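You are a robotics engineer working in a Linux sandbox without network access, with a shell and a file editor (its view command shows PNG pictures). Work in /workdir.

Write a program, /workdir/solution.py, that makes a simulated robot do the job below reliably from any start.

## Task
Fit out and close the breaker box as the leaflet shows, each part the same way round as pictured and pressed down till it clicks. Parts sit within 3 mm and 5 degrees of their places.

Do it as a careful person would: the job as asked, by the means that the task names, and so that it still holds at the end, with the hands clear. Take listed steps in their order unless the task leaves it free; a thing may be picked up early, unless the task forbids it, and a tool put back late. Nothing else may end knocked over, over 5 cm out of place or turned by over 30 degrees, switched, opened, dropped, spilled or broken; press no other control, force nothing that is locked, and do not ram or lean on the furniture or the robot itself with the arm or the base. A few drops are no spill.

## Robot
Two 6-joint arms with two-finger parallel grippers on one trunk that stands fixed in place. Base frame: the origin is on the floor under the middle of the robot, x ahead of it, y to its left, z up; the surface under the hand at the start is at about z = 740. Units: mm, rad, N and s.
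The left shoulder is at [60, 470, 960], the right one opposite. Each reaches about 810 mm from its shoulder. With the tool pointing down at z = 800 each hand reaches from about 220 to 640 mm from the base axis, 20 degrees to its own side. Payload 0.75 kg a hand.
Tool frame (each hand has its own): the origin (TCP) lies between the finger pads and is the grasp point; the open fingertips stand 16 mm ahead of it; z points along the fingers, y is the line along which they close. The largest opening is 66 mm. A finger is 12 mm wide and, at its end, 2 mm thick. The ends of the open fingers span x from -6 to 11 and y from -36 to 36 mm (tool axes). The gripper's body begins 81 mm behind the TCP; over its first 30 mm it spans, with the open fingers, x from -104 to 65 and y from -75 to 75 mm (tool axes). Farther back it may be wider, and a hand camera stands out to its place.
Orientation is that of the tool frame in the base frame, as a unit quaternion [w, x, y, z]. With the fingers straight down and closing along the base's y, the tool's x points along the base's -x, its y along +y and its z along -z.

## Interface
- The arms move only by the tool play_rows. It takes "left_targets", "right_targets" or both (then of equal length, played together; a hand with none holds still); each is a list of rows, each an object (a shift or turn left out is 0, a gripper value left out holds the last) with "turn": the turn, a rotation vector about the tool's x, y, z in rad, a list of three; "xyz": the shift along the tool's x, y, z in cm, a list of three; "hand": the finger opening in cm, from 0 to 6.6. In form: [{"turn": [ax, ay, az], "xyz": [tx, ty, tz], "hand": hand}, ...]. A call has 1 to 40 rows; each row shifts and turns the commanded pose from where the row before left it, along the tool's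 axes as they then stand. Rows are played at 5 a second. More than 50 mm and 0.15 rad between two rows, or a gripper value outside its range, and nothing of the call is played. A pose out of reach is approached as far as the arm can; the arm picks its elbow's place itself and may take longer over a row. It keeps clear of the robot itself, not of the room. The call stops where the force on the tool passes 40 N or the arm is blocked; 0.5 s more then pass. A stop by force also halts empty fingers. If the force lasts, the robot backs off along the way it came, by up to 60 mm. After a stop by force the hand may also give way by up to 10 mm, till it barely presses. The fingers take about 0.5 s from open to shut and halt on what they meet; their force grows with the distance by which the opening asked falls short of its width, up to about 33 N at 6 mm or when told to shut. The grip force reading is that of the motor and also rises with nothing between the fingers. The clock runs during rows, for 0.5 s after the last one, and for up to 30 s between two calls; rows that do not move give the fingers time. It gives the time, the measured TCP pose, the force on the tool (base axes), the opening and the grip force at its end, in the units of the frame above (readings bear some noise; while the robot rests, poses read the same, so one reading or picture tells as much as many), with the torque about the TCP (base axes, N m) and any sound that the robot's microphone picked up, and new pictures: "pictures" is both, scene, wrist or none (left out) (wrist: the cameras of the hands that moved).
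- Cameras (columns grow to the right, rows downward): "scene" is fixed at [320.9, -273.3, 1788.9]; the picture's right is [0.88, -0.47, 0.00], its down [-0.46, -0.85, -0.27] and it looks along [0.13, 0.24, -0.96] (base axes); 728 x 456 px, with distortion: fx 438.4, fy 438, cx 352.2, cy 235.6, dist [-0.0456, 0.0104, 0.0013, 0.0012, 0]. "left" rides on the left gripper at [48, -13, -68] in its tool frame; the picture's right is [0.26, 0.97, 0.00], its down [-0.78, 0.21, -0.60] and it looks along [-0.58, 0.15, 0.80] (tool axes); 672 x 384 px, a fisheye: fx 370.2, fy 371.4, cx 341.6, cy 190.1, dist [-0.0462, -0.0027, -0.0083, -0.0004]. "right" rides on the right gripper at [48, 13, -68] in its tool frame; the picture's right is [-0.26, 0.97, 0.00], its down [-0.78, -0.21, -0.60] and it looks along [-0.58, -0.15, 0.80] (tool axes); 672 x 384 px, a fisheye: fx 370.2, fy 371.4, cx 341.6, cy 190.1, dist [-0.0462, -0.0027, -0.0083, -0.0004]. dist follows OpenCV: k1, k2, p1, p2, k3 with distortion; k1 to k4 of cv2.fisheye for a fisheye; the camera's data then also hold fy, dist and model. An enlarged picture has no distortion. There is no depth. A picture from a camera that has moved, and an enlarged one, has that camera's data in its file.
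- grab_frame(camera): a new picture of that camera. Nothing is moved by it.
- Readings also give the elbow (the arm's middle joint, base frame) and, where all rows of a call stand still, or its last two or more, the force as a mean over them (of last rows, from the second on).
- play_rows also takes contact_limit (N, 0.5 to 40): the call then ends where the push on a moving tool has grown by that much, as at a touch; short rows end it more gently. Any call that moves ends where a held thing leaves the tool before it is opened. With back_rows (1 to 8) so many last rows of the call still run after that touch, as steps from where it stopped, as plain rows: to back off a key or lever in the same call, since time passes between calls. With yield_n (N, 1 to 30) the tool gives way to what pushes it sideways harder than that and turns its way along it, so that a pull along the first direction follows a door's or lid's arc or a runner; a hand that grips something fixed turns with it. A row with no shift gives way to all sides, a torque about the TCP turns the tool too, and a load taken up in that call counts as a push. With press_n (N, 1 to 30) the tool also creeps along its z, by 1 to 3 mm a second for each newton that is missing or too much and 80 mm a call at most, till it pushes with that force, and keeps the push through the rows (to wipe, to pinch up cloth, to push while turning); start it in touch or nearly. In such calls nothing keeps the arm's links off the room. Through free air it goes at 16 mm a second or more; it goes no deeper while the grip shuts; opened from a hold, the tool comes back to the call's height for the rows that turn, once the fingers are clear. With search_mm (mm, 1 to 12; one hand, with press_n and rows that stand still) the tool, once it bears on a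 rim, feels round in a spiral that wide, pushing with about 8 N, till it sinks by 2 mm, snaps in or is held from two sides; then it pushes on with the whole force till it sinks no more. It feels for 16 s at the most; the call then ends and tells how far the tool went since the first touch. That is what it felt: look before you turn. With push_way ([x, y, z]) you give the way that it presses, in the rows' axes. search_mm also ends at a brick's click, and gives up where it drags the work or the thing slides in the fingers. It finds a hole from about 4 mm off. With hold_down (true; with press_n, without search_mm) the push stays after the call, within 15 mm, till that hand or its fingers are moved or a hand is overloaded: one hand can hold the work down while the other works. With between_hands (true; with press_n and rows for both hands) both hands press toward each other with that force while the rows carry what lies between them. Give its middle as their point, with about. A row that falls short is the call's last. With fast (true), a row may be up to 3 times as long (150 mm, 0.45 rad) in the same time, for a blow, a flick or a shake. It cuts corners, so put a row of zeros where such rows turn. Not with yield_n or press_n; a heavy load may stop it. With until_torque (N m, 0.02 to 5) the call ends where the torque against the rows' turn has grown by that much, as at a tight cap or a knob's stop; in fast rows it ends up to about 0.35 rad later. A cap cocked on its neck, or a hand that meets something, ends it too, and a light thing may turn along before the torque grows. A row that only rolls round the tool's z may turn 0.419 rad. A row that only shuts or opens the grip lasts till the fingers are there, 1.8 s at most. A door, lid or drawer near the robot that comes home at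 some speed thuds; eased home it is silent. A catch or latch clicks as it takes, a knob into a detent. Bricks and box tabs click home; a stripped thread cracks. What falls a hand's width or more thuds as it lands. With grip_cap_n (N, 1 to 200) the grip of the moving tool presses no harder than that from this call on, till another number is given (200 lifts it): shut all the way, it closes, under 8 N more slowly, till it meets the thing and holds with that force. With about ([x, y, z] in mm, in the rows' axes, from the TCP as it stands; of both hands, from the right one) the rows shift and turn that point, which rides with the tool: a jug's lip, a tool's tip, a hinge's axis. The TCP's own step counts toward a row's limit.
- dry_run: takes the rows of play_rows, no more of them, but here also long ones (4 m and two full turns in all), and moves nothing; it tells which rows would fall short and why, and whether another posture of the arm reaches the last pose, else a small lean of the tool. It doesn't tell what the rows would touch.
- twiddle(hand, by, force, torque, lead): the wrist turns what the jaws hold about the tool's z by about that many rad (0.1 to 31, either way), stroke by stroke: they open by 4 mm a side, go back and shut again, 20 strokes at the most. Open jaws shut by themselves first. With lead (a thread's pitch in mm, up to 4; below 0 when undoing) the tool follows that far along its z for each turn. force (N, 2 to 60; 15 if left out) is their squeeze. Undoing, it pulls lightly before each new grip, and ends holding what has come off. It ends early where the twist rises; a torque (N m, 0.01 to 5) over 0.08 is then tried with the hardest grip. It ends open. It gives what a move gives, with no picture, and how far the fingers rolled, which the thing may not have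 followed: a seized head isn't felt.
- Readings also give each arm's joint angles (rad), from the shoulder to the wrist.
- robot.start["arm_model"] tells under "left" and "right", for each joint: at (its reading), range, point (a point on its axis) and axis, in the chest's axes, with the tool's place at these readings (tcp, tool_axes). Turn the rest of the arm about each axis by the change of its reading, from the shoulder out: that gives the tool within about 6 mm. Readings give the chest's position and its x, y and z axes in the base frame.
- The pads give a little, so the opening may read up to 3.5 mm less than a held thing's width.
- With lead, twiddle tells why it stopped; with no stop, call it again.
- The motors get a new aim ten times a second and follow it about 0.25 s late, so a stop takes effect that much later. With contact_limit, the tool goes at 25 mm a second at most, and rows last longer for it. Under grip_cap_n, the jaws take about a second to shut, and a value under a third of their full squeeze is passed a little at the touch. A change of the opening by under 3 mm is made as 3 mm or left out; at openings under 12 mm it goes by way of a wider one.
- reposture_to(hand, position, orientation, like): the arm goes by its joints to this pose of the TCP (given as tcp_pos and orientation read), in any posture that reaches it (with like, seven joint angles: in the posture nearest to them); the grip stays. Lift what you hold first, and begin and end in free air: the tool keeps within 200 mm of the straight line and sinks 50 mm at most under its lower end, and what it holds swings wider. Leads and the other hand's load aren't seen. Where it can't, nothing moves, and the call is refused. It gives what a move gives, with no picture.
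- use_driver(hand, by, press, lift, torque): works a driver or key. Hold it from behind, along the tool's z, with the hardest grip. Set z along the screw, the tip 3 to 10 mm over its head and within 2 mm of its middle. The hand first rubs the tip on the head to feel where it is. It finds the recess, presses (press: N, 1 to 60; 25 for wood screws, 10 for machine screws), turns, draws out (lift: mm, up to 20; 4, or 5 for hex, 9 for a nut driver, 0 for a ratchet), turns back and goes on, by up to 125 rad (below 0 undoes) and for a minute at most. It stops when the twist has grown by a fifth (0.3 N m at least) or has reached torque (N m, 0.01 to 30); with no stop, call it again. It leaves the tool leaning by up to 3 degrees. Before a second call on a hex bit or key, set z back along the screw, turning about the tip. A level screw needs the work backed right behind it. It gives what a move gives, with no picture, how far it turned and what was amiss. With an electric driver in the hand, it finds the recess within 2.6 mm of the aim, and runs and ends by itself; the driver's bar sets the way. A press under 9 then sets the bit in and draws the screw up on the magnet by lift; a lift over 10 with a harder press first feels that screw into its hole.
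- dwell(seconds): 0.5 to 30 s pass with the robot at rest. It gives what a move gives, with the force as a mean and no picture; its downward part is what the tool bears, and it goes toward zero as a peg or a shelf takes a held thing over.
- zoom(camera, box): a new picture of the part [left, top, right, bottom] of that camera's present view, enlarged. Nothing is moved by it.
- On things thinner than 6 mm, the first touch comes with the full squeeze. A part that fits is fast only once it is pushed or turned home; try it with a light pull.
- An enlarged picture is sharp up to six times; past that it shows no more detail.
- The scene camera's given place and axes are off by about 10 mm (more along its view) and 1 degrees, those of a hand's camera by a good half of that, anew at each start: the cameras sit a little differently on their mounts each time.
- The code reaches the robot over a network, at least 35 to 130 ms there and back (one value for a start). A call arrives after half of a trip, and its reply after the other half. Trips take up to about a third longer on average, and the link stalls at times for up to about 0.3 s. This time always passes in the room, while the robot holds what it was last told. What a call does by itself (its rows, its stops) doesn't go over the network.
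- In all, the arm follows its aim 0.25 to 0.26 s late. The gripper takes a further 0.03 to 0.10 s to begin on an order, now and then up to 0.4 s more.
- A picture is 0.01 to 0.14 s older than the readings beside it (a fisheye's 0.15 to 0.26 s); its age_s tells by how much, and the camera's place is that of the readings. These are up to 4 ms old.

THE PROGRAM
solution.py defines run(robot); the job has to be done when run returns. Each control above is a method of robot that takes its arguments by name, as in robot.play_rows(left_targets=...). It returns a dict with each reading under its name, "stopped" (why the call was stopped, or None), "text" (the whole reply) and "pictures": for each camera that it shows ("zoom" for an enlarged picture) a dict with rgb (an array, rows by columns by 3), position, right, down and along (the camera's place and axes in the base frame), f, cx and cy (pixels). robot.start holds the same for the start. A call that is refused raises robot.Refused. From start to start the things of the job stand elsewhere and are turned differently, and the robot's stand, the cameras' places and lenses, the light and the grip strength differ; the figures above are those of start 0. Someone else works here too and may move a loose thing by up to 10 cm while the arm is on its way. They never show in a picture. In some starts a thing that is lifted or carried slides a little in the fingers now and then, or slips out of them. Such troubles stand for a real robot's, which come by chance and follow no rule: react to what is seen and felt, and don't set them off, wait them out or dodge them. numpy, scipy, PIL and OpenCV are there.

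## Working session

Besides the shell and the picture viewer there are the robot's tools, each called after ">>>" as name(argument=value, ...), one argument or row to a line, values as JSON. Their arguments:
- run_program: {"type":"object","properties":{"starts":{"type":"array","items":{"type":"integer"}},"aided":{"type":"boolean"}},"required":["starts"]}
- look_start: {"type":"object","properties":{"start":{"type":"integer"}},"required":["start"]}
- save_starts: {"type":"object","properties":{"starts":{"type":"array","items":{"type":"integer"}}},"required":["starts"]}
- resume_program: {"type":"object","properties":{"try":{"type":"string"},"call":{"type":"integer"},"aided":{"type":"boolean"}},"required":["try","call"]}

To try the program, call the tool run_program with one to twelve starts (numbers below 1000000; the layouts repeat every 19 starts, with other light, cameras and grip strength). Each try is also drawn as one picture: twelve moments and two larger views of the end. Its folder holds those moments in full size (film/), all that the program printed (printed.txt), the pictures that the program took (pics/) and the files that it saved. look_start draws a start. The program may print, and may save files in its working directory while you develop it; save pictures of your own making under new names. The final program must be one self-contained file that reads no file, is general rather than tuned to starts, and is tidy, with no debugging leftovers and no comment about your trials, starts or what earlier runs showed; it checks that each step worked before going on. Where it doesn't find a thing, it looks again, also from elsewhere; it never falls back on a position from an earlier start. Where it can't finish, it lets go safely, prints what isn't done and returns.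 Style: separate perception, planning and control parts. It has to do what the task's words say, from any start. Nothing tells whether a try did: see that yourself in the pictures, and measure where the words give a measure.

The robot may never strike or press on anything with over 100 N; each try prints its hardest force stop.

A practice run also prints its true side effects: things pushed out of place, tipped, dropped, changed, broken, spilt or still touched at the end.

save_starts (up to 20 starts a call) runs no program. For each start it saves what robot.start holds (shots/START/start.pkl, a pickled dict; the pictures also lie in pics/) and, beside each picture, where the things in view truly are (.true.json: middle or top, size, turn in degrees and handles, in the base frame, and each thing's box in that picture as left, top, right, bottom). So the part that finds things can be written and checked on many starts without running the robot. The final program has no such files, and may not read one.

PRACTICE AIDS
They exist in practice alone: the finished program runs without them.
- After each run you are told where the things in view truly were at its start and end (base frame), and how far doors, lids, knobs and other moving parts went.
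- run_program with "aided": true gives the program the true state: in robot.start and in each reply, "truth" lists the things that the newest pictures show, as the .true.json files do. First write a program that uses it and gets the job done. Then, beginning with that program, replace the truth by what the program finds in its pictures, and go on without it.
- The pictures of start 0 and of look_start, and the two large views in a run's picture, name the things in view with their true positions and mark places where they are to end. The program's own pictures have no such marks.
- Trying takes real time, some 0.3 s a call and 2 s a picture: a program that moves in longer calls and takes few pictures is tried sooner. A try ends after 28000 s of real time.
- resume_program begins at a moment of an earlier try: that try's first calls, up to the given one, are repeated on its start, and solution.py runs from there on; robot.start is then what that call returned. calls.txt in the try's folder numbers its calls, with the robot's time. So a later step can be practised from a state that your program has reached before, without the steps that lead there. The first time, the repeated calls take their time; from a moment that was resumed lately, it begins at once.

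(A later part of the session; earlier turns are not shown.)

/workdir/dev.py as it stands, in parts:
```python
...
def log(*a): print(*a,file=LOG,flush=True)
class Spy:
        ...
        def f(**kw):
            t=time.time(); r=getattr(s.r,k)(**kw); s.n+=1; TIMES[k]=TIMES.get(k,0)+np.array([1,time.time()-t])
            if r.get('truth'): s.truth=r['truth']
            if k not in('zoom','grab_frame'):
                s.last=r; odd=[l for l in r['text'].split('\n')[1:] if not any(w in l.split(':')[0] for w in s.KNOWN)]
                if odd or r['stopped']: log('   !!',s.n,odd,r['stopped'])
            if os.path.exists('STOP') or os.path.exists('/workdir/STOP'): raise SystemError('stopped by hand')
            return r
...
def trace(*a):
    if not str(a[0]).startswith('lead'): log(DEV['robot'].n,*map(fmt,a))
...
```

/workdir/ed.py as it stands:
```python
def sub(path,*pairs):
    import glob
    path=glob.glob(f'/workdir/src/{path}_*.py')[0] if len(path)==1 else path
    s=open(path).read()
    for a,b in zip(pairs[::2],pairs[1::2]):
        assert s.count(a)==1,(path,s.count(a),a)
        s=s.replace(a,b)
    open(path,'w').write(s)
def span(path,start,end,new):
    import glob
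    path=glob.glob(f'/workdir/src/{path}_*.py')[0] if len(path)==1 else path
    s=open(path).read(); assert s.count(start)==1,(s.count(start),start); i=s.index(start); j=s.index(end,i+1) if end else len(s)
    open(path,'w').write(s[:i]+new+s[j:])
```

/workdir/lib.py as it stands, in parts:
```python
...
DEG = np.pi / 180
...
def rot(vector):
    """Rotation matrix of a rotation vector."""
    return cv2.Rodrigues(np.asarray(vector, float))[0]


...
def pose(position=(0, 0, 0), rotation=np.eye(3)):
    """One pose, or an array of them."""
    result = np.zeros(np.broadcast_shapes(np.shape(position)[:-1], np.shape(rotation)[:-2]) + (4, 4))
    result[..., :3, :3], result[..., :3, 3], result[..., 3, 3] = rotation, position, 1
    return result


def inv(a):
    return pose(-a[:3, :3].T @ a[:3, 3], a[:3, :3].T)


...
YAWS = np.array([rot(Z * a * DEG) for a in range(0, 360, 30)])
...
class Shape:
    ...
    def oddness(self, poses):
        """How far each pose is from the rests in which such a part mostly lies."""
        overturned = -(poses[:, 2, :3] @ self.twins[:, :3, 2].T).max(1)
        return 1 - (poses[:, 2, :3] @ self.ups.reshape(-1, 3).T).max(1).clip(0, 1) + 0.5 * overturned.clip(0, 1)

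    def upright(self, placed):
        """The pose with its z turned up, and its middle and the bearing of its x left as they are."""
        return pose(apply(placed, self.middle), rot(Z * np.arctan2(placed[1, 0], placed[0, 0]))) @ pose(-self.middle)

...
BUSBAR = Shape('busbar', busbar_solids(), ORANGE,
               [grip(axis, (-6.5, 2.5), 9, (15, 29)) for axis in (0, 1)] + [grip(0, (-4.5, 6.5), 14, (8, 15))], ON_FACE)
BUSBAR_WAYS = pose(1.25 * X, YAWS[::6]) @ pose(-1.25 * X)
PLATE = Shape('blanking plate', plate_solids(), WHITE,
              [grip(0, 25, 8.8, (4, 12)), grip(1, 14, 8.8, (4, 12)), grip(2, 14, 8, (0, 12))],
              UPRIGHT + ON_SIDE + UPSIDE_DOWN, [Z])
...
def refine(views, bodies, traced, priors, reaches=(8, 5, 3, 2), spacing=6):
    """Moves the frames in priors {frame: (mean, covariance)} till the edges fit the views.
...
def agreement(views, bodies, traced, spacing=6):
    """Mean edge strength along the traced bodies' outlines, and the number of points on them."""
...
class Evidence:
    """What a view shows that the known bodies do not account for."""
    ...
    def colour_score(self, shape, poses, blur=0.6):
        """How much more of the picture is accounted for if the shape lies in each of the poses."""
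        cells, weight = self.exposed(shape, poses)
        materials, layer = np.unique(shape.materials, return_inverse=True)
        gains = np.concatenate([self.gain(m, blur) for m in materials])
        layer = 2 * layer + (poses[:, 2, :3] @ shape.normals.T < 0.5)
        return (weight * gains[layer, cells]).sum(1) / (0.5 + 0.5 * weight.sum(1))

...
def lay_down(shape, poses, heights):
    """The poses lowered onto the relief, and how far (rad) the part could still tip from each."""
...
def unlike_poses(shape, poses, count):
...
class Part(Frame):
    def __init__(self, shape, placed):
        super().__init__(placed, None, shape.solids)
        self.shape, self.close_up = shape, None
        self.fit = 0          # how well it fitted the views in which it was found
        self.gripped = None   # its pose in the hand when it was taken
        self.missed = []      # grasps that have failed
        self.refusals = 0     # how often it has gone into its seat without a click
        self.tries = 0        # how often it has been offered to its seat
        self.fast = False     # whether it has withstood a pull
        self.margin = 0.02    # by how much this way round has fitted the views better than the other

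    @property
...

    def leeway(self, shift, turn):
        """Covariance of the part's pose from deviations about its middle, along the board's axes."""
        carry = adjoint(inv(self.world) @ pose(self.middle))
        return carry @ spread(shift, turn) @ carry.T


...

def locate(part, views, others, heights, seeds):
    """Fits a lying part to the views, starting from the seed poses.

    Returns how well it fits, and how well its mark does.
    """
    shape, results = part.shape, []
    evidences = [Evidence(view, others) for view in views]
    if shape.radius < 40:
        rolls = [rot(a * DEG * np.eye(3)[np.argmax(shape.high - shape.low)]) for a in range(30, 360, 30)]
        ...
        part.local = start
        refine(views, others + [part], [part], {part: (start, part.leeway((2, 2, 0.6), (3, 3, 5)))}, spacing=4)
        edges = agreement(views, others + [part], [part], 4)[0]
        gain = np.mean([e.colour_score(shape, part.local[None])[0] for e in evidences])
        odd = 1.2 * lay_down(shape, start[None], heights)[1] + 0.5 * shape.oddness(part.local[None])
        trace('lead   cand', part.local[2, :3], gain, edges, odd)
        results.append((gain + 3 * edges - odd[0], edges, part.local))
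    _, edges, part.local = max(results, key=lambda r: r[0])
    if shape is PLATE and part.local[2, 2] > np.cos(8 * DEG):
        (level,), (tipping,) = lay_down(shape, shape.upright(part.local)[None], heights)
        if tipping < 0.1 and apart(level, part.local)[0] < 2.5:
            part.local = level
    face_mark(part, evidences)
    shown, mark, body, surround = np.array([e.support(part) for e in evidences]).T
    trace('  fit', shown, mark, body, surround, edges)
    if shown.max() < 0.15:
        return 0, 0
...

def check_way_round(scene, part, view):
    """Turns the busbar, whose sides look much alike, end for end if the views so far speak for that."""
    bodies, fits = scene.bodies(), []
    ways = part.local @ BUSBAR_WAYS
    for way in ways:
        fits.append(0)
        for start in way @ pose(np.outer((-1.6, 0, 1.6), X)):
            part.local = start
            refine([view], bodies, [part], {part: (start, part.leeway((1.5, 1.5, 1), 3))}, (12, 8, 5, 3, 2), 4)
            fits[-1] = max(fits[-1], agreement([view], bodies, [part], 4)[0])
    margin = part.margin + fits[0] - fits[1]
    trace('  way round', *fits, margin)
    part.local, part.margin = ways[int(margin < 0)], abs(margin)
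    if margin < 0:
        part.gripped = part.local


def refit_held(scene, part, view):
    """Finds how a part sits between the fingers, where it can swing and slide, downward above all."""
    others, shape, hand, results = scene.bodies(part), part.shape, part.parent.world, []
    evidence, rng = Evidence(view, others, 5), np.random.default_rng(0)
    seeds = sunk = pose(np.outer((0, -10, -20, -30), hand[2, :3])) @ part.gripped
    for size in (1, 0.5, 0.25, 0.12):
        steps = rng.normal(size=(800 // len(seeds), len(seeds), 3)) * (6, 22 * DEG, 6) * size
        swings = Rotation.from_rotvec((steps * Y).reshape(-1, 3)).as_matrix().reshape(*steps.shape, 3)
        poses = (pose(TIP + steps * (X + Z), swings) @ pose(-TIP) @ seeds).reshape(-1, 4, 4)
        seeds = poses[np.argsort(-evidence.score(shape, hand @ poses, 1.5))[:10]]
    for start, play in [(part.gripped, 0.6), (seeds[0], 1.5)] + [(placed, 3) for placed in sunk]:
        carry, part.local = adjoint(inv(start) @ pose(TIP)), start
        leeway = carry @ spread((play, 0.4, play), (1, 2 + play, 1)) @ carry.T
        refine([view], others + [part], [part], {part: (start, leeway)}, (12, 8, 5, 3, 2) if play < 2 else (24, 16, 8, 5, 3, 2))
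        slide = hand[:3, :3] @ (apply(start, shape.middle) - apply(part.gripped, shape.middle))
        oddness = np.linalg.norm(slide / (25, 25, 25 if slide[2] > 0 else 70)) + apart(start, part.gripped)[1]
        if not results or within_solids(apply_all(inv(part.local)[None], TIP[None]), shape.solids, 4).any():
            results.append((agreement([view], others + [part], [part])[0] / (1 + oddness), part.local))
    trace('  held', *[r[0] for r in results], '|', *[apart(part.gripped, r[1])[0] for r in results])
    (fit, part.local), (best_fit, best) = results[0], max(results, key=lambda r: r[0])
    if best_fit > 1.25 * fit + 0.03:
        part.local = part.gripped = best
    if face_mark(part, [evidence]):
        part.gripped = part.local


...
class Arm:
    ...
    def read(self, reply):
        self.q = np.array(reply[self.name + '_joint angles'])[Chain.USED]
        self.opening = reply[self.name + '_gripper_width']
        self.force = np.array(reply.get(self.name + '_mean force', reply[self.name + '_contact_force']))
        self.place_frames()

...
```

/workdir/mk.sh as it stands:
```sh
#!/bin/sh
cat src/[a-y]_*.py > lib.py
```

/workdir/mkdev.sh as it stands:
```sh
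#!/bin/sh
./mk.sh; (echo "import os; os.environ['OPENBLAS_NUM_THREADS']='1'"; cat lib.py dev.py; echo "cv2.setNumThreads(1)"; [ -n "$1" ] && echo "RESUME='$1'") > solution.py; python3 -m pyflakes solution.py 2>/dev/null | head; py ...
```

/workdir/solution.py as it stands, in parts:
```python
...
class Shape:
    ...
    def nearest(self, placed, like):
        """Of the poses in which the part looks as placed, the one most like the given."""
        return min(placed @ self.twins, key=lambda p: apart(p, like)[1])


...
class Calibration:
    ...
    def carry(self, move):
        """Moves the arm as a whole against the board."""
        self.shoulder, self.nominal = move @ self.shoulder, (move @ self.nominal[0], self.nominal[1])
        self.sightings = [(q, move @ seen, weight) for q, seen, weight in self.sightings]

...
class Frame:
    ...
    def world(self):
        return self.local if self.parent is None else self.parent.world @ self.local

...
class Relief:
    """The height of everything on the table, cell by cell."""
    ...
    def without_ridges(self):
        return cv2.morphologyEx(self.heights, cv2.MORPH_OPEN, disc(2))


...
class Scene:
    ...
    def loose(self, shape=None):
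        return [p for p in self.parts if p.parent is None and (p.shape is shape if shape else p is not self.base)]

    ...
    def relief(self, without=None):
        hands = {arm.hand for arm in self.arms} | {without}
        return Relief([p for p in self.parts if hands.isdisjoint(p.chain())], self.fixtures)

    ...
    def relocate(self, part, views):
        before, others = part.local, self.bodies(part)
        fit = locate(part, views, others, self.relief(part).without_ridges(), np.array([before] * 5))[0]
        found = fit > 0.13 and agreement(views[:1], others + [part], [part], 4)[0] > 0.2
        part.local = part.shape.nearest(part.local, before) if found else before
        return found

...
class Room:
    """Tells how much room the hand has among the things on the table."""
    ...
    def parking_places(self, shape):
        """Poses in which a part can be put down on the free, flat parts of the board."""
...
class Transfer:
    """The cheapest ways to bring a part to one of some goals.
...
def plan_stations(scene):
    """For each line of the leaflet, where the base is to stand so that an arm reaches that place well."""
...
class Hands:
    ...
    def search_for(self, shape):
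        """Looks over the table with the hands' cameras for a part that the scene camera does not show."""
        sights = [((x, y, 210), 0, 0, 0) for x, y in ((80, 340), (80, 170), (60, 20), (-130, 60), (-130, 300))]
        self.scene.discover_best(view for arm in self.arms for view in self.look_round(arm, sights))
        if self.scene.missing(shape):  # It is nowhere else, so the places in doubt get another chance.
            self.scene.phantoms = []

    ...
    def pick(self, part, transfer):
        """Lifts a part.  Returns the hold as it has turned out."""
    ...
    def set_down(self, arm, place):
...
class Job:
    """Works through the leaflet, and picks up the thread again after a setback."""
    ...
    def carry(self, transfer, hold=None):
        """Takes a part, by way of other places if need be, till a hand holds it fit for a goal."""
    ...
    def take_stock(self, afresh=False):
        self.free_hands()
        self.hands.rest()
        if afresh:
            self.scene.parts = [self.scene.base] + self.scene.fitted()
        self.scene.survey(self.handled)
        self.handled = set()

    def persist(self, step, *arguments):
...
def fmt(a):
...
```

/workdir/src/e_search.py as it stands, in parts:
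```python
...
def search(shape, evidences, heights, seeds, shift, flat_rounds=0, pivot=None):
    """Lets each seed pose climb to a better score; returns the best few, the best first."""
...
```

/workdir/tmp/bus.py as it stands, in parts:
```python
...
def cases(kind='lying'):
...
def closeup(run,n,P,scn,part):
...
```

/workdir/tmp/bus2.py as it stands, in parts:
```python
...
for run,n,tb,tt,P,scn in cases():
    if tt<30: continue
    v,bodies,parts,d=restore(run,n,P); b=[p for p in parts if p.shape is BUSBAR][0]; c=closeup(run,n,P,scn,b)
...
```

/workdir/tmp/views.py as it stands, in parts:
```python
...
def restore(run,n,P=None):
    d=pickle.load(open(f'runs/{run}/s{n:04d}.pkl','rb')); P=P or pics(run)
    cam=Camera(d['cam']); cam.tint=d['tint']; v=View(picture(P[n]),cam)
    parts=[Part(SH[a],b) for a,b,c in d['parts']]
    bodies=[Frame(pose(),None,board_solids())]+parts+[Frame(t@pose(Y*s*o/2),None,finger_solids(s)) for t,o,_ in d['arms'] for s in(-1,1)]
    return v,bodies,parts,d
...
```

```bash
cd /workdir && cat > tmp/wr.py <<'EOF'
import glob,re,numpy as np,collections
inc=collections.defaultdict(list); fin=[]
for d in sorted(glob.glob('runs/0[2-9]*')):
    try: L=open(d+'/log.txt').read().split('\n')
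    except: continue
    seq=[]
    for i,l in enumerate(L):
        m=re.search(r'way round (\S+) (\S+) (\S+)',l)
        if m:
            k=re.search(r'(lying|carrying) <busbar \[\s*(\S+)\s+(\S+)\s+(\S+)\].* t(\d+)/(\d+)',L[i+1])
            if k: seq.append((float(m[1])-float(m[2]),float(m[3]),k[1],int(k[6])>30,float(k[4])>50))
    sign=1
    for dlt,mar,kind,ly,hi in seq[::-1]:
        if mar<0: sign=-sign
        inc[kind,ly,hi].append(sign*dlt)
    if seq: fin.append((round(abs(seq[-1][1]),2),d[5:],sum(s[1]<0 for s in seq)))
for k,v in inc.items(): v=np.array(v); print(k,len(v),v.mean().round(3),v.std().round(3),np.sort(v)[:6].round(2))
print(sorted(fin)[:12]); print(sum(f[2]>0 for f in fin),len(fin))
EOF
python3 tmp/wr.py; sed -e 's/if tt<30: continue/if tt>30 or run<"051": continue/' tmp/bus2.py | python3 - | cut -c1-120; sed -n '/def without_ridges/,/^$/p' src/e_search.py
```

```text
('carrying', False, True) 204 0.055 0.05 [-0.07 -0.03 -0.03 -0.01 -0.01 -0.01]
('carrying', False, False) 140 0.056 0.056 [-0.02 -0.02  0.    0.    0.    0.  ]
('lying', False, False) 124 0.112 0.052 [-0.07  0.02  0.03  0.03  0.03  0.04]
('carrying', True, False) 115 0.067 0.058 [-0.18 -0.1  -0.04 -0.02 -0.01 -0.01]
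('lying', True, False) 65 0.037 0.035 [-0.06 -0.01 -0.01 -0.01  0.    0.  ]
('lying', False, True) 2 0.045 0.035 [0.01 0.08]
('carrying', True, True) 7 -0.004 0.014 [-0.02 -0.02 -0.01 -0.01  0.    0.01]
[(0.1, '028_start112', 0), (0.11, '028_start118', 0), (0.11, '053_start227', 0), (0.12, '028_start105', 0), (0.12, '043_start170', 0), (0.12, '051_start205', 0), (0.12, '052_start213', 0), (0.12, '052_start219', 0), (0.12, '055_start243', 0), (0.13, '028_start101', 0), (0.13, '028_start128', 0), (0.13, '044_start178', 0)]
0 120
051/198 390 0 +0 | hand +0.59 g+0.01 e+0.20 o+0.03 t0/4 | scene +0.17 g+0.01 e-0.11 o-0.50 t3/14
051/204 788 0 +0 | hand +0.33 g+0.04 e+0.08 o-0.05 t1/2 | scene +0.82 g+0.06 e+0.24 o-0.03 t2/3
051/205 927 0 +0 | hand +0.01 g+0.04 e-0.01 o-0.00 t1/2 | scene +0.14 g+0.04 e+0.02 o-0.02 t0/4
051/206 194 0 +0 | hand +0.56 g+0.02 e+0.17 o-0.03 t1/3 | scene +0.49 g+0.01 e+0.13 o-0.07 t2/4
051/207 412 0 +0 | hand -0.05 g-0.03 e+0.01 o+0.04 t3/2 | scene -0.16 g+0.04 e+0.09 o+0.46 t6/3
051/208 1066 0 -0 | hand +0.40 g+0.02 e+0.09 o-0.12 t0/0 | scene +0.32 g+0.01 e+0.13 o+0.08 t1/3
051/209 998 0 -0 | hand +0.80 g+0.05 e+0.09 o-0.48 t2/8
051/209 1033 0 -0 | hand +0.36 g+0.06 e+0.10 o+0.02 t0/1
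051/210 919 0 +0 | hand +0.54 g+0.05 e+0.15 o-0.02 t0/5 | scene +0.36 g+0.09 e+0.08 o-0.03 t2/3
051/211 713 0 -0 | hand +0.56 g+0.04 e+0.17 o-0.01 t2/6 | scene +0.36 g+0.02 e+0.10 o-0.04 t1/3
052/212 957 0 -0 | hand +0.26 g+0.01 e+0.10 o+0.06 t0/1 | scene +0.28 g-0.00 e+0.12 o+0.07 t1/1
052/213 722 0 +0 | hand +0.07 g+0.04 e-0.01 o-0.07 t1/4 | scene +0.27 g-0.00 e+0.09 o-0.01 t2/3
052/214 996 0 +0 | hand +0.38 g+0.01 e+0.13 o+0.01 t6/4 | scene +0.09 g+0.07 e+0.07 o+0.19 t1/12
052/215 688 0 +0 | hand +0.38 g+0.02 e+0.10 o-0.06 t1/1 | scene +0.76 g+0.11 e+0.20 o-0.07 t1/1
052/216 833 0 +0 | hand +0.21 g+0.03 e+0.05 o-0.03 t1/3
052/217 495 0 -0 | hand +0.25 g+0.03 e+0.06 o-0.03 t3/4 | scene +0.15 g+0.05 e+0.04 o+0.01 t1/2
052/217 523 0 -0 | hand +0.27 g-0.00 e+0.11 o+0.05 t2/2 | scene +0.17 g+0.02 e+0.04 o-0.02 t0/2
052/218 485 0 +0 | hand +0.05 g-0.04 e+0.02 o-0.04 t3/2 | scene +0.28 g+0.06 e+0.07 o-0.01 t6/3
052/219 693 0 -0 | hand +0.26 g+0.01 e+0.06 o-0.06 t1/0 | scene +0.38 g+0.02 e+0.13 o+0.02 t1/3
052/220 975 0 +0 | hand +0.45 g+0.04 e+0.14 o+0.00 t1/4 | scene +0.39 g+0.04 e+0.12 o+0.02 t1/1
052/221 437 0 +0 | hand +0.17 g+0.01 e+0.08 o+0.09 t2/2 | scene +0.02 g+0.01 e+0.18 o+0.51 t13/5
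053/217 407 0 +0 | hand -0.00 g-0.07 e+0.02 o-0.02 t3/2 | scene -0.09 g+0.06 e+0.11 o+0.48 t7/1
053/222 902 0 -0 | hand +0.34 g+0.01 e+0.10 o-0.01 t1/1
053/223 846 0 +0 | hand +0.16 g+0.04 e+0.04 o-0.00 t2/1 | scene +0.49 g+0.02 e+0.13 o-0.07 t2/1
053/224 665 0 +0 | hand +0.24 g+0.02 e+0.09 o+0.05 t2/1 | scene +0.69 g+0.01 e+0.21 o-0.06 t2/5
053/225 202 0 +0 | hand +0.14 g-0.05 e+0.04 o-0.06 t4/2 | scene +0.36 g+0.08 e+0.09 o-0.00 t1/3
053/226 242 0 -0 | hand +0.03 g+0.04 e-0.01 o-0.03 t1/2 | scene +0.33 g+0.04 e+0.09 o-0.04 t3/2
053/227 974 0 +0 | hand +0.22 g+0.02 e+0.04 o-0.07 t1/1 | scene +0.18 g-0.01 e+0.05 o-0.03 t1/3
053/228 974 0 -0 | hand +0.38 g+0.05 e+0.12 o+0.02 t1/2 | scene -0.07 g+0.03 e-0.02 o+0.03 t1/3
053/228 1006 0 -0 | hand +0.20 g+0.01 e+0.08 o+0.04 t3/2 | scene -0.30 g-0.06 e-0.07 o+0.03 t3/1
053/229 1234 0 +0 | hand +0.55 g+0.05 e+0.17 o+0.03 t0/4 | scene +0.62 g+0.10 e+0.15 o-0.08 t2/0
053/230 736 0 +0 | hand +0.28 g+0.02 e+0.10 o+0.03 t1/0 | scene +0.28 g+0.05 e+0.08 o-0.00 t2/1
053/231 924 0 +0 | hand +0.27 g+0.01 e+0.08 o-0.01 t3/1 | scene +0.36 g-0.04 e+0.12 o-0.04 t0/4
055/242 1326 0 +0 | hand +0.27 g+0.03 e+0.11 o+0.10 t2/4 | scene +0.29 g-0.01 e+0.11 o+0.03 t5/4
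055/243 1256 0 -0 | hand +0.22 g+0.03 e+0.05 o-0.05 t2/1 | scene +0.38 g+0.07 e+0.18 o+0.23 t2/22
055/244 222 0 +0 | hand +0.08 g+0.04 e+0.05 o+0.10 t1/1 | scene +0.27 g+0.02 e+0.07 o-0.04 t3/4
055/245 326 0 +0 | hand +0.77 g+0.02 e+0.24 o-0.04 t1/2 | scene +0.33 g+0.05 e+0.09 o+0.00 t1/0
055/246 1261 0 +0 | hand +0.09 g+0.01 e+0.00 o-0.06 t3/1 | scene +0.49 g+0.02 e+0.20 o+0.14 t3/5
055/248 946 0 +0 | hand +0.63 g+0.01 e+0.18 o-0.09 t5/2 | scene +0.44 g+0.04 e+0.14 o+0.02 t2/3
055/249 703 0 -0 | hand +0.27 g+0.04 e+0.11 o+0.10 t0/1 | scene +0.28 g+0.01 e+0.10 o+0.03 t5/5
055/250 898 0 +0 | hand +0.42 g+0.04 e+0.12 o-0.02 t0/0 | scene +0.11 g-0.03 e+0.06 o+0.04 t4/4
055/251 666 0 +0 | hand +0.30 g+0.01 e+0.06 o-0.11 t0/5 | scene +0.31 g-0.00 e+0.12 o+0.04 t4/3
055/252 888 0 +0 | hand +0.61 g+0.02 e+0.20 o+0.01 t1/4 | scene +0.33 g+0.04 e+0.09 o-0.03 t2/2
    def without_ridges(self):
        return cv2.morphologyEx(self.heights, cv2.MORPH_OPEN, disc(2))
```

```bash
cd /workdir && python3 - <<'EOF'
from ed import *
sub('b','''BUSBAR_WAYS = pose(1.25 * X, YAWS[::6]) @ pose(-1.25 * X)
''','''BUSBAR_SPINE = np.array([1.25, 0, 11.5])
BUSBAR_WAYS = pose(BUSBAR_SPINE, YAWS[::6]) @ pose(-BUSBAR_SPINE)
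BUSBAR_ROLLS = pose(BUSBAR_SPINE, [rot(angle * DEG * Y) for angle in (-25, -12, 0, 12, 25)]) @ pose(-BUSBAR_SPINE)
''')
sub('e','''        self.margin = 0.02    # by how much this way round has fitted the views better than the other
''','''        self.margin = 0.02    # for the busbar: by how much this way round has fitted the views better than the other,
        self.reversal = BUSBAR_WAYS[1]  # and the move that leads from this way to the other
''','''    def leeway(self, shift, turn):
''','''    def weigh(self, ways, lead):
        """Adds to the lead of its pose over the other way round, and takes the better.  Returns whether that is the other."""
        margin = self.margin + lead
        self.local, other = ways[::-1] if margin < 0 else ways
        self.margin, self.reversal = abs(margin), inv(self.local) @ other
        trace('  way round', lead, 0, margin)
        return margin < 0

    def leeway(self, shift, turn):
''')
span('e','def locate(part, views','    if shape is PLATE and part.local[2, 2]','''def best_fit(part, evidences, others, heights, seeds, shift):
    """The likeliest rest of a part that some seed poses lead to: its score, how well its edges fit, and its pose."""
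    shape, views, results = part.shape, [e.view for e in evidences], []
    starts = unlike_poses(shape, search(shape, evidences, heights, seeds, shift), 6 if shape.radius < 40 else 3)
    for start in starts + [lay_down(shape, shape.upright(starts[0])[None], heights)[0][0]] * (shape is PLATE):
        part.local = start
        refine(views, others + [part], [part], {part: (start, part.leeway((2, 2, 0.6), (3, 3, 5)))}, spacing=4)
        edges = agreement(views, others + [part], [part], 4)[0]
        gain = np.mean([e.colour_score(shape, part.local[None])[0] for e in evidences])
        odd = 1.2 * lay_down(shape, start[None], heights)[1] + 0.5 * shape.oddness(part.local[None])
        trace('lead   cand', part.local[2, :3], gain, edges, odd)
        results.append((gain + 3 * edges - odd[0], edges, part.local))
    return max(results, key=lambda r: r[0])


def locate(part, views, others, heights, seeds):
    """Fits a lying part to the views, starting from the seed poses.

    Returns how well it fits, and how well its mark does.
    """
    shape, evidences = part.shape, [Evidence(view, others) for view in views]
    if shape.radius < 40:
        rolls = [rot(a * DEG * np.eye(3)[np.argmax(shape.high - shape.low)]) for a in range(30, 360, 30)]
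        seeds = np.concatenate([seeds[:5], seeds[0] @ pose(shape.middle, rolls) @ pose(-shape.middle)])
    _, edges, part.local = best_fit(part, evidences, others, heights, seeds, 3.5)
    part.reversal = BUSBAR_WAYS[1]
    if shape is BUSBAR and part.local[2, 2] < 0.7:  # Aslant on one face, it looks much as it does flat on the other.
        scores, fits, ways = zip(*[best_fit(part, evidences, others, heights, way @ BUSBAR_ROLLS, 2)
                                   for way in part.local @ BUSBAR_WAYS])
        edges = fits[int(part.weigh(ways, (scores[0] - scores[1]) * len(views) / 3))]
''')
span('f','def check_way_round','def refit_held','''def check_way_round(scene, part, view):
    """Turns the busbar, whose sides look much alike, end for end if the views so far speak for that."""
    bodies, fits = scene.bodies(), []
    ways = [part.local, part.local @ part.reversal]
    for way in ways:
        fits.append(0)
        for start in way @ pose(np.outer((-1.6, 0, 1.6), X)):
            part.local = start
            refine([view], bodies, [part], {part: (start, part.leeway((1.5, 1.5, 1), 3))}, (12, 8, 5, 3, 2), 4)
            fits[-1] = max(fits[-1], agreement([view], bodies, [part], 4)[0])
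    if part.weigh(ways, fits[0] - fits[1]):
        part.gripped = part.local


''')
EOF
sed -n 100,290p src/g_plan.py
```

```text
    def costs(self, tools, openings):
        x, y, z = finger_points(tools, openings)
        bx, by, bz = apply_all(tools, BODY_CLOUD)
        fingers, body, cost = Relief.cells(x, y), Relief.cells(bx, by), 0
        for i, (sideways, downward, penalty) in enumerate(self.MARGINS):
            tight = ((z - self.layers[i][fingers] < downward).sum(1)
                     + 2 * (bz - self.layers[i + 2][body] < 4 + 2 * sideways).sum(1))
            cost = cost + np.where(tight > 0, penalty * np.minimum(0.5 + tight / 12, 1.6), 0)
        return cost

    def opening(self, tool, width):
        """The widest opening, within reason, that is no tighter a fit than the narrowest."""
        options = np.minimum(width + np.array([16, 11, 6]), 66)
        return options[np.argmin(self.costs(np.array([tool] * 3), options) + (0, 0.5, 1.2))]

    def grasp_costs(self, arms, grasps, places, strain=1):
        """Costs, by place, arm and grasp, of holding a part that lies in each of the places."""
        result = np.full((len(places), len(arms), len(grasps.tools)), np.inf, np.float32)
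        strain = np.broadcast_to(strain, len(grasps.tools))
        for row, place in zip(result, places):
            up = place[2, :3] @ grasps.tools[:, :3, :3]
            some = np.flatnonzero((up[:, 2] < -0.3) & (abs(up[:, 1]) < 0.6))
            tools = place @ grasps.tools[some]
            cost = np.array([posture_costs(arm, tools, grasps.caution, strain[some]) for arm in arms])
            cost += grasps.costs[some] / 2 + 4 * up[some, 1] ** 2
            reached = np.isfinite(cost).any(0)
            row[:, some[reached]] = cost[:, reached] + self.costs(tools[reached], grasps.widths[some[reached]] + 6)
        return result

    def fitting_costs(self, arms, grasps, places):
        """The same for pressing it home, which goes best from over its middle; a stretched arm leans a tall part over."""
        lever, strain = abs(np.cross(grasps.tips, grasps.tools[:, :3, 1])[:, 2]), 1 + (grasps.tips[:, 2] / 40) ** 4
        costs = 1.5 * self.grasp_costs(arms, grasps, places, strain) + 0.06 * lever + 0.003 * lever ** 2
        for row, place in zip(costs, places):
            some = np.isfinite(row).any(0)
            row[:, some] += 0.15 * self.straddle(place @ grasps.tools[some], grasps.widths[some])
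        return costs

    def straddle(self, tools, widths):
        """How far the shut fingers reach down alongside a neighbour, on whose edge they may catch."""
        x, y, z = finger_points(tools, widths - 6)
        return np.maximum(self.relief.heights.ravel()[Relief.cells(x, y)] - z, 0).max(1)

    def releasing_costs(self, hold, places):
        """The places, each raised by the little that the fingers need to let go there, and their costs."""
        drops = np.array([0, 3, 6, 10])
        costs = np.array([self.grasp_costs([hold.arm], hold.grasps, shifted(places, drop * Z)).ravel() + 3 * drop
                          for drop in drops])
        return shifted(places, drops[costs.argmin(0), None] * Z), costs.min(0)

    def parking_places(self, shape):
        """Poses in which a part can be put down on the free, flat parts of the board."""
        space = cv2.distanceTransform(np.uint8(abs(self.relief.heights) < 0.5), cv2.DIST_L2, 5) * Relief.CELL
        places, rating, result = Relief.places(), np.minimum(space, 50) + 0.01 * space, []
        while len(result) < 16 and rating.max() > 16:
            spot = places.reshape(-1, 2)[rating.argmax()]
            rating[np.linalg.norm(places - spot, axis=-1) < 55] = 0
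            result.append(pose([*spot, 0], shape.parks) @ pose(-shape.middle))
        result = np.concatenate(result)
        x, y, z = apply_all(result, shape.skin)
        result = shifted(result, -z.min(1)[:, None] * Z)[space.ravel()[Relief.cells(x, y)].min(1) > 7]
        rails = (abs(places - BUSBAR_RAILS[:2]) < (9, 56)).all(-1)
        if shape is BUSBAR and (self.relief.heights[rails] < 9).all():
            result = np.concatenate([result, pose(BUSBAR_RAILS, YAWS[::6]) @ pose(-X)])
        return result

    def nearest_place(self, part, hold):
        """A place to put a held part down in."""
        places, costs = self.releasing_costs(hold, np.concatenate(self.parking_places(part.shape) @ part.shape.swaps[:, None]))
        if np.isinf(costs.min(initial=np.inf)):
            raise Setback(f'there is no place for the {part.shape.name}')
        return places[np.argmin(costs + np.linalg.norm(places[:, :3, 3] - part.middle, axis=1) / 100)]

    def gap_below(self, tool, opening, load):
        x, y, z = apply(tool, hand_cloud(opening, load)).T
        return (z - self.layers[2][Relief.cells(x, y)]).min()

    def headroom(self, tool, opening, load):
        """How far above a pose the hand and its load are well clear of everything."""
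        return max(-self.gap_below(tool, opening, load), 0) + 12

    def route(self, arm, goal, opening, lowest):
        """Joint waypoints from where the arm is to the goal: straight up, across, straight down."""
        points, best = hand_cloud(opening, arm.load), (-np.inf, None)
        for height in range(lowest, 240, 20):
            up, down = (rise(arm, tool, height - apply(tool, points)[:, 2].min()) for tool in (arm.tool, goal))
            across = np.linspace(up[-1], down[-1], 40)
            x, y, z = apply_all(np.array([arm.model.forward(q) for q in across]), points)
            best = max(best, ((z - self.layers[4][Relief.cells(x, y)]).min(), (up, down[::-1])), key=lambda r: r[0])
            if best[0] > 18:
                break
        if best[0] < 0:
            raise Setback('there is no free way for the arm')
        return best[1]


def hand_cloud(opening, load):
    fingers = FINGER_CLOUD + np.sign(FINGER_CLOUD) * Y * opening / 2
    return np.vstack([fingers, BODY_CLOUD] + ([apply(load.local, load.shape.skin)] if load else []))


def within_reach(arm, tool, reach=LONGEST_REACH):
    """The pose drawn in level toward the shoulder as far as need be."""
    wrist = apply(tool, -arm.chain.hand * Z) - arm.model.shoulder[:3, 3]
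    out = wrist * (1, 1, 0)
    return shifted(tool, -unit(out) * max(np.linalg.norm(out) - np.sqrt(reach ** 2 - wrist[2] ** 2), 0))


def rise(arm, tool, height):
    """Joint angles along the way up from a pose."""
    heights = np.linspace(0, max(height, 0), int(np.ceil(max(height, 0) / 15)) + 1)
    return [arm.joints_for(within_reach(arm, shifted(tool, h * Z), LONGEST_REACH + 4)) for h in heights]


class Hold(NamedTuple):
    """An arm's grasp on a part."""
    arm: 'Arm'
    grasp: np.ndarray
    width: float
    cost: float

    @property
    def grasps(self):
        return Grasps(self.grasp[None], np.array([self.width]), np.zeros(1), 0.5)


def cheapest_hold(arms, grasps, costs):
    arm, grasp = np.unravel_index(costs.argmin(), costs.shape)
    return Hold(arms[arm], grasps.tools[grasp], grasps.widths[grasp], costs.min())


class Transfer:
    """The cheapest ways to bring a part to one of some goals.

    Where no single hold does it well, the part is put down on the way, to be taken by another
    grasp or by the other hand.
    """

    DETOUR = 3

    def __init__(self, room, arms, part, goals, pressed):
        self.room, self.arms, self.part, self.shape, self.goals = room, arms, part, part.shape, goals
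        self.grasps, self.goal_costs = grasps_of(part.shape), room.fitting_costs if pressed else room.grasp_costs
        self.direct = self.goal_costs(arms, self.grasps, goals).min(0, initial=np.inf)

    def detours(self):
        """The places on the way, the cost of going on from each, and that of going on from each hold."""
        places = self.room.parking_places(self.shape)
        costs, holding = self.room.grasp_costs(self.arms, self.grasps, places), np.float32(self.direct)
        tools = self.grasps.tools
        alike = KDTree(tools.reshape(-1, 16)).query((self.shape.swaps[:, None] @ tools).reshape(-1, len(tools), 16))[1]
        for _ in range(6):
            onward = (costs + holding).min((1, 2)) + self.DETOUR
            holding = np.minimum(holding, (costs + onward[:, None, None]).min(0, initial=np.inf))[:, alike].min(1)
        return (places @ self.shape.swaps[:, None]).reshape(-1, 4, 4), np.tile(onward, len(alike)), holding

    @property
    def cost(self):
        return self.take(self.part.world).cost

    def needs_both_hands(self):
        taking = self.room.grasp_costs(self.arms, self.grasps, self.part.world[None])[0]
        return np.isfinite(self.direct).any() and np.isinf(taking.min(1) + self.direct.min(1)).all()

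    def take(self, placed, like=None):
        """The best hold on the part as it lies; one that resembles the given hold is preferred."""
        costs = self.room.grasp_costs(self.arms, self.grasps, placed[None])[0]
        if like:
            costs[self.arms.index(like.arm)] -= 1.5 * np.exp(-((self.grasps.tools - like.grasp)[:, :3, :3] ** 2).sum((1, 2)))
        for grasp in self.part.missed:
            costs += 3 * np.exp(-((self.grasps.tools - grasp)[:, :3, :3] ** 2).sum((1, 2)) / 2)
        hold = cheapest_hold(self.arms, self.grasps, costs + self.direct)
        if hold.cost > costs.min() + self.direct.min() + self.DETOUR:
            hold = cheapest_hold(self.arms, self.grasps, costs + self.detours[2])
        return hold

    def put(self, hold):
        """Where the part goes next from a hold, and whether that is a goal."""
        direct = self.goal_costs([hold.arm], hold.grasps, self.goals).ravel()
        if direct.min() > self.direct.min() + self.DETOUR:
            places, costs = self.room.releasing_costs(hold, self.detours[0])
            costs += np.minimum(self.detours[1], 1000)
            if costs.min(initial=np.inf) < direct.min():
                return places[costs.argmin()], False
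        if np.isinf(direct.min()):
            raise Setback(f'there is no place for the {self.shape.name}')
        return self.goals[direct.argmin()], True
```

```bash
cd /workdir && python3 - <<'EOF'
from ed import *
sub('f','''        before, others = part.local, self.bodies(part)
''','''        before, margin, others = part.local, part.margin, self.bodies(part)
''','''        part.local = part.shape.nearest(part.local, before) if found else before
''','''        part.local, part.margin = (part.shape.nearest(part.local, before), part.margin) if found else (before, margin)
''')
EOF
cat > tmp/hook_bus.py <<'EOF'
real_prepare=Job.prepare
def prepare(s):
    real_prepare(s); sc=s.scene; rng=np.random.default_rng(int(os.getcwd().split('start')[1]))
    def once(k):
        if not sc.loose(BUSBAR): s.hands.search_for(BUSBAR)
        part=sc.loose(BUSBAR)[0]; room=Room(sc.relief(part)); places=room.parking_places(BUSBAR); face=1 if rng.random()<0.65 else -1
        places=places[places[:,2,0]*face>0.9]; places=places[rng.permutation(len(places))]
        for i in range(0,len(places),4):
            tr=Transfer(room,sc.arms,part,places[i:i+4],False)
            if tr.direct.min()<6: break
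        hold=s.hands.pick(part,tr); log('HOOK took xup %.2f margin %.2f'%(part.world[2,0],part.margin),fmt(part))
        s.hands.set_down(*s.carry(tr,hold)); log('HOOK put xup %.2f'%part.local[2,0]); sc.parts.remove(part); s.take_stock()
        for p in sc.loose(BUSBAR): log('HOOK found xup %.2f margin %.2f'%(p.local[2,0],p.margin),fmt(p))
    for k in range(4): s.persist(once,k)
    s.open_lines=plan_stations(sc)
Job.prepare=prepare
EOF
./mkdev.sh && cat tmp/hook_bus.py >> solution.py && python3 - <<'EOF'
import sys; sys.argv=['x']
exec(open('tmp/bus.py').read())
for run,n,tb,tt,P,scn in cases():
    if tt<30 or run<'053': continue
    v,bodies,parts,d=restore(run,n,P); b=[p for p in parts if p.shape is BUSBAR][0]; c=closeup(run,n,P,scn,b)
    others=[x for x in bodies if x is not b]; heights=Relief([p for p in parts if p is not b],Relief([bodies[0]]).heights).without_ridges()
    x=b.local[2,0]; r=locate(b,[v]+[c]*(c is not None),others,heights,np.array([b.local]*5)); print(run,n,tt,'%.2f -> %.2f margin %.2f fit %.2f'%(x,b.local[2,0],b.margin,r[0]))
EOF
rm -rf runs/0[1-3]*/pics runs/04[0-2]*/pics; df -h /workdir | tail -1
```

```text
053_start217 917 90 -1.00 -> -1.00 margin 0.15 fit 0.30
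053_start222 841 92 1.00 -> 1.00 margin 0.27 fit 0.24
053_start222 872 65 0.97 -> 0.93 margin 0.10 fit 0.31
053_start225 1135 90 -1.00 -> -1.00 margin 0.37 fit 0.38
053_start226 851 90 -1.00 -> -1.00 margin 0.47 fit 0.33
053_start228 282 90 1.00 -> 1.00 margin 0.24 fit 0.37
053_start228 308 65 0.96 -> 0.93 margin 0.15 fit 0.39
055_start244 256 90 -1.00 -> -1.00 margin 0.25 fit 0.47
055_start244 1090 90 -1.00 -> -1.00 margin 0.08 fit 0.41
055_start244 1117 90 -1.00 -> -1.00 margin 0.16 fit 0.39
055_start245 821 90 -1.00 -> -1.00 margin 0.14 fit 0.38
055_start247 414 65 -1.00 -> 0.93 margin 0.15 fit 0.30
055_start247 1053 65 -1.00 -> 0.91 margin 0.04 fit 0.06
/dev/vda        252G   41G   41G  50% /
```

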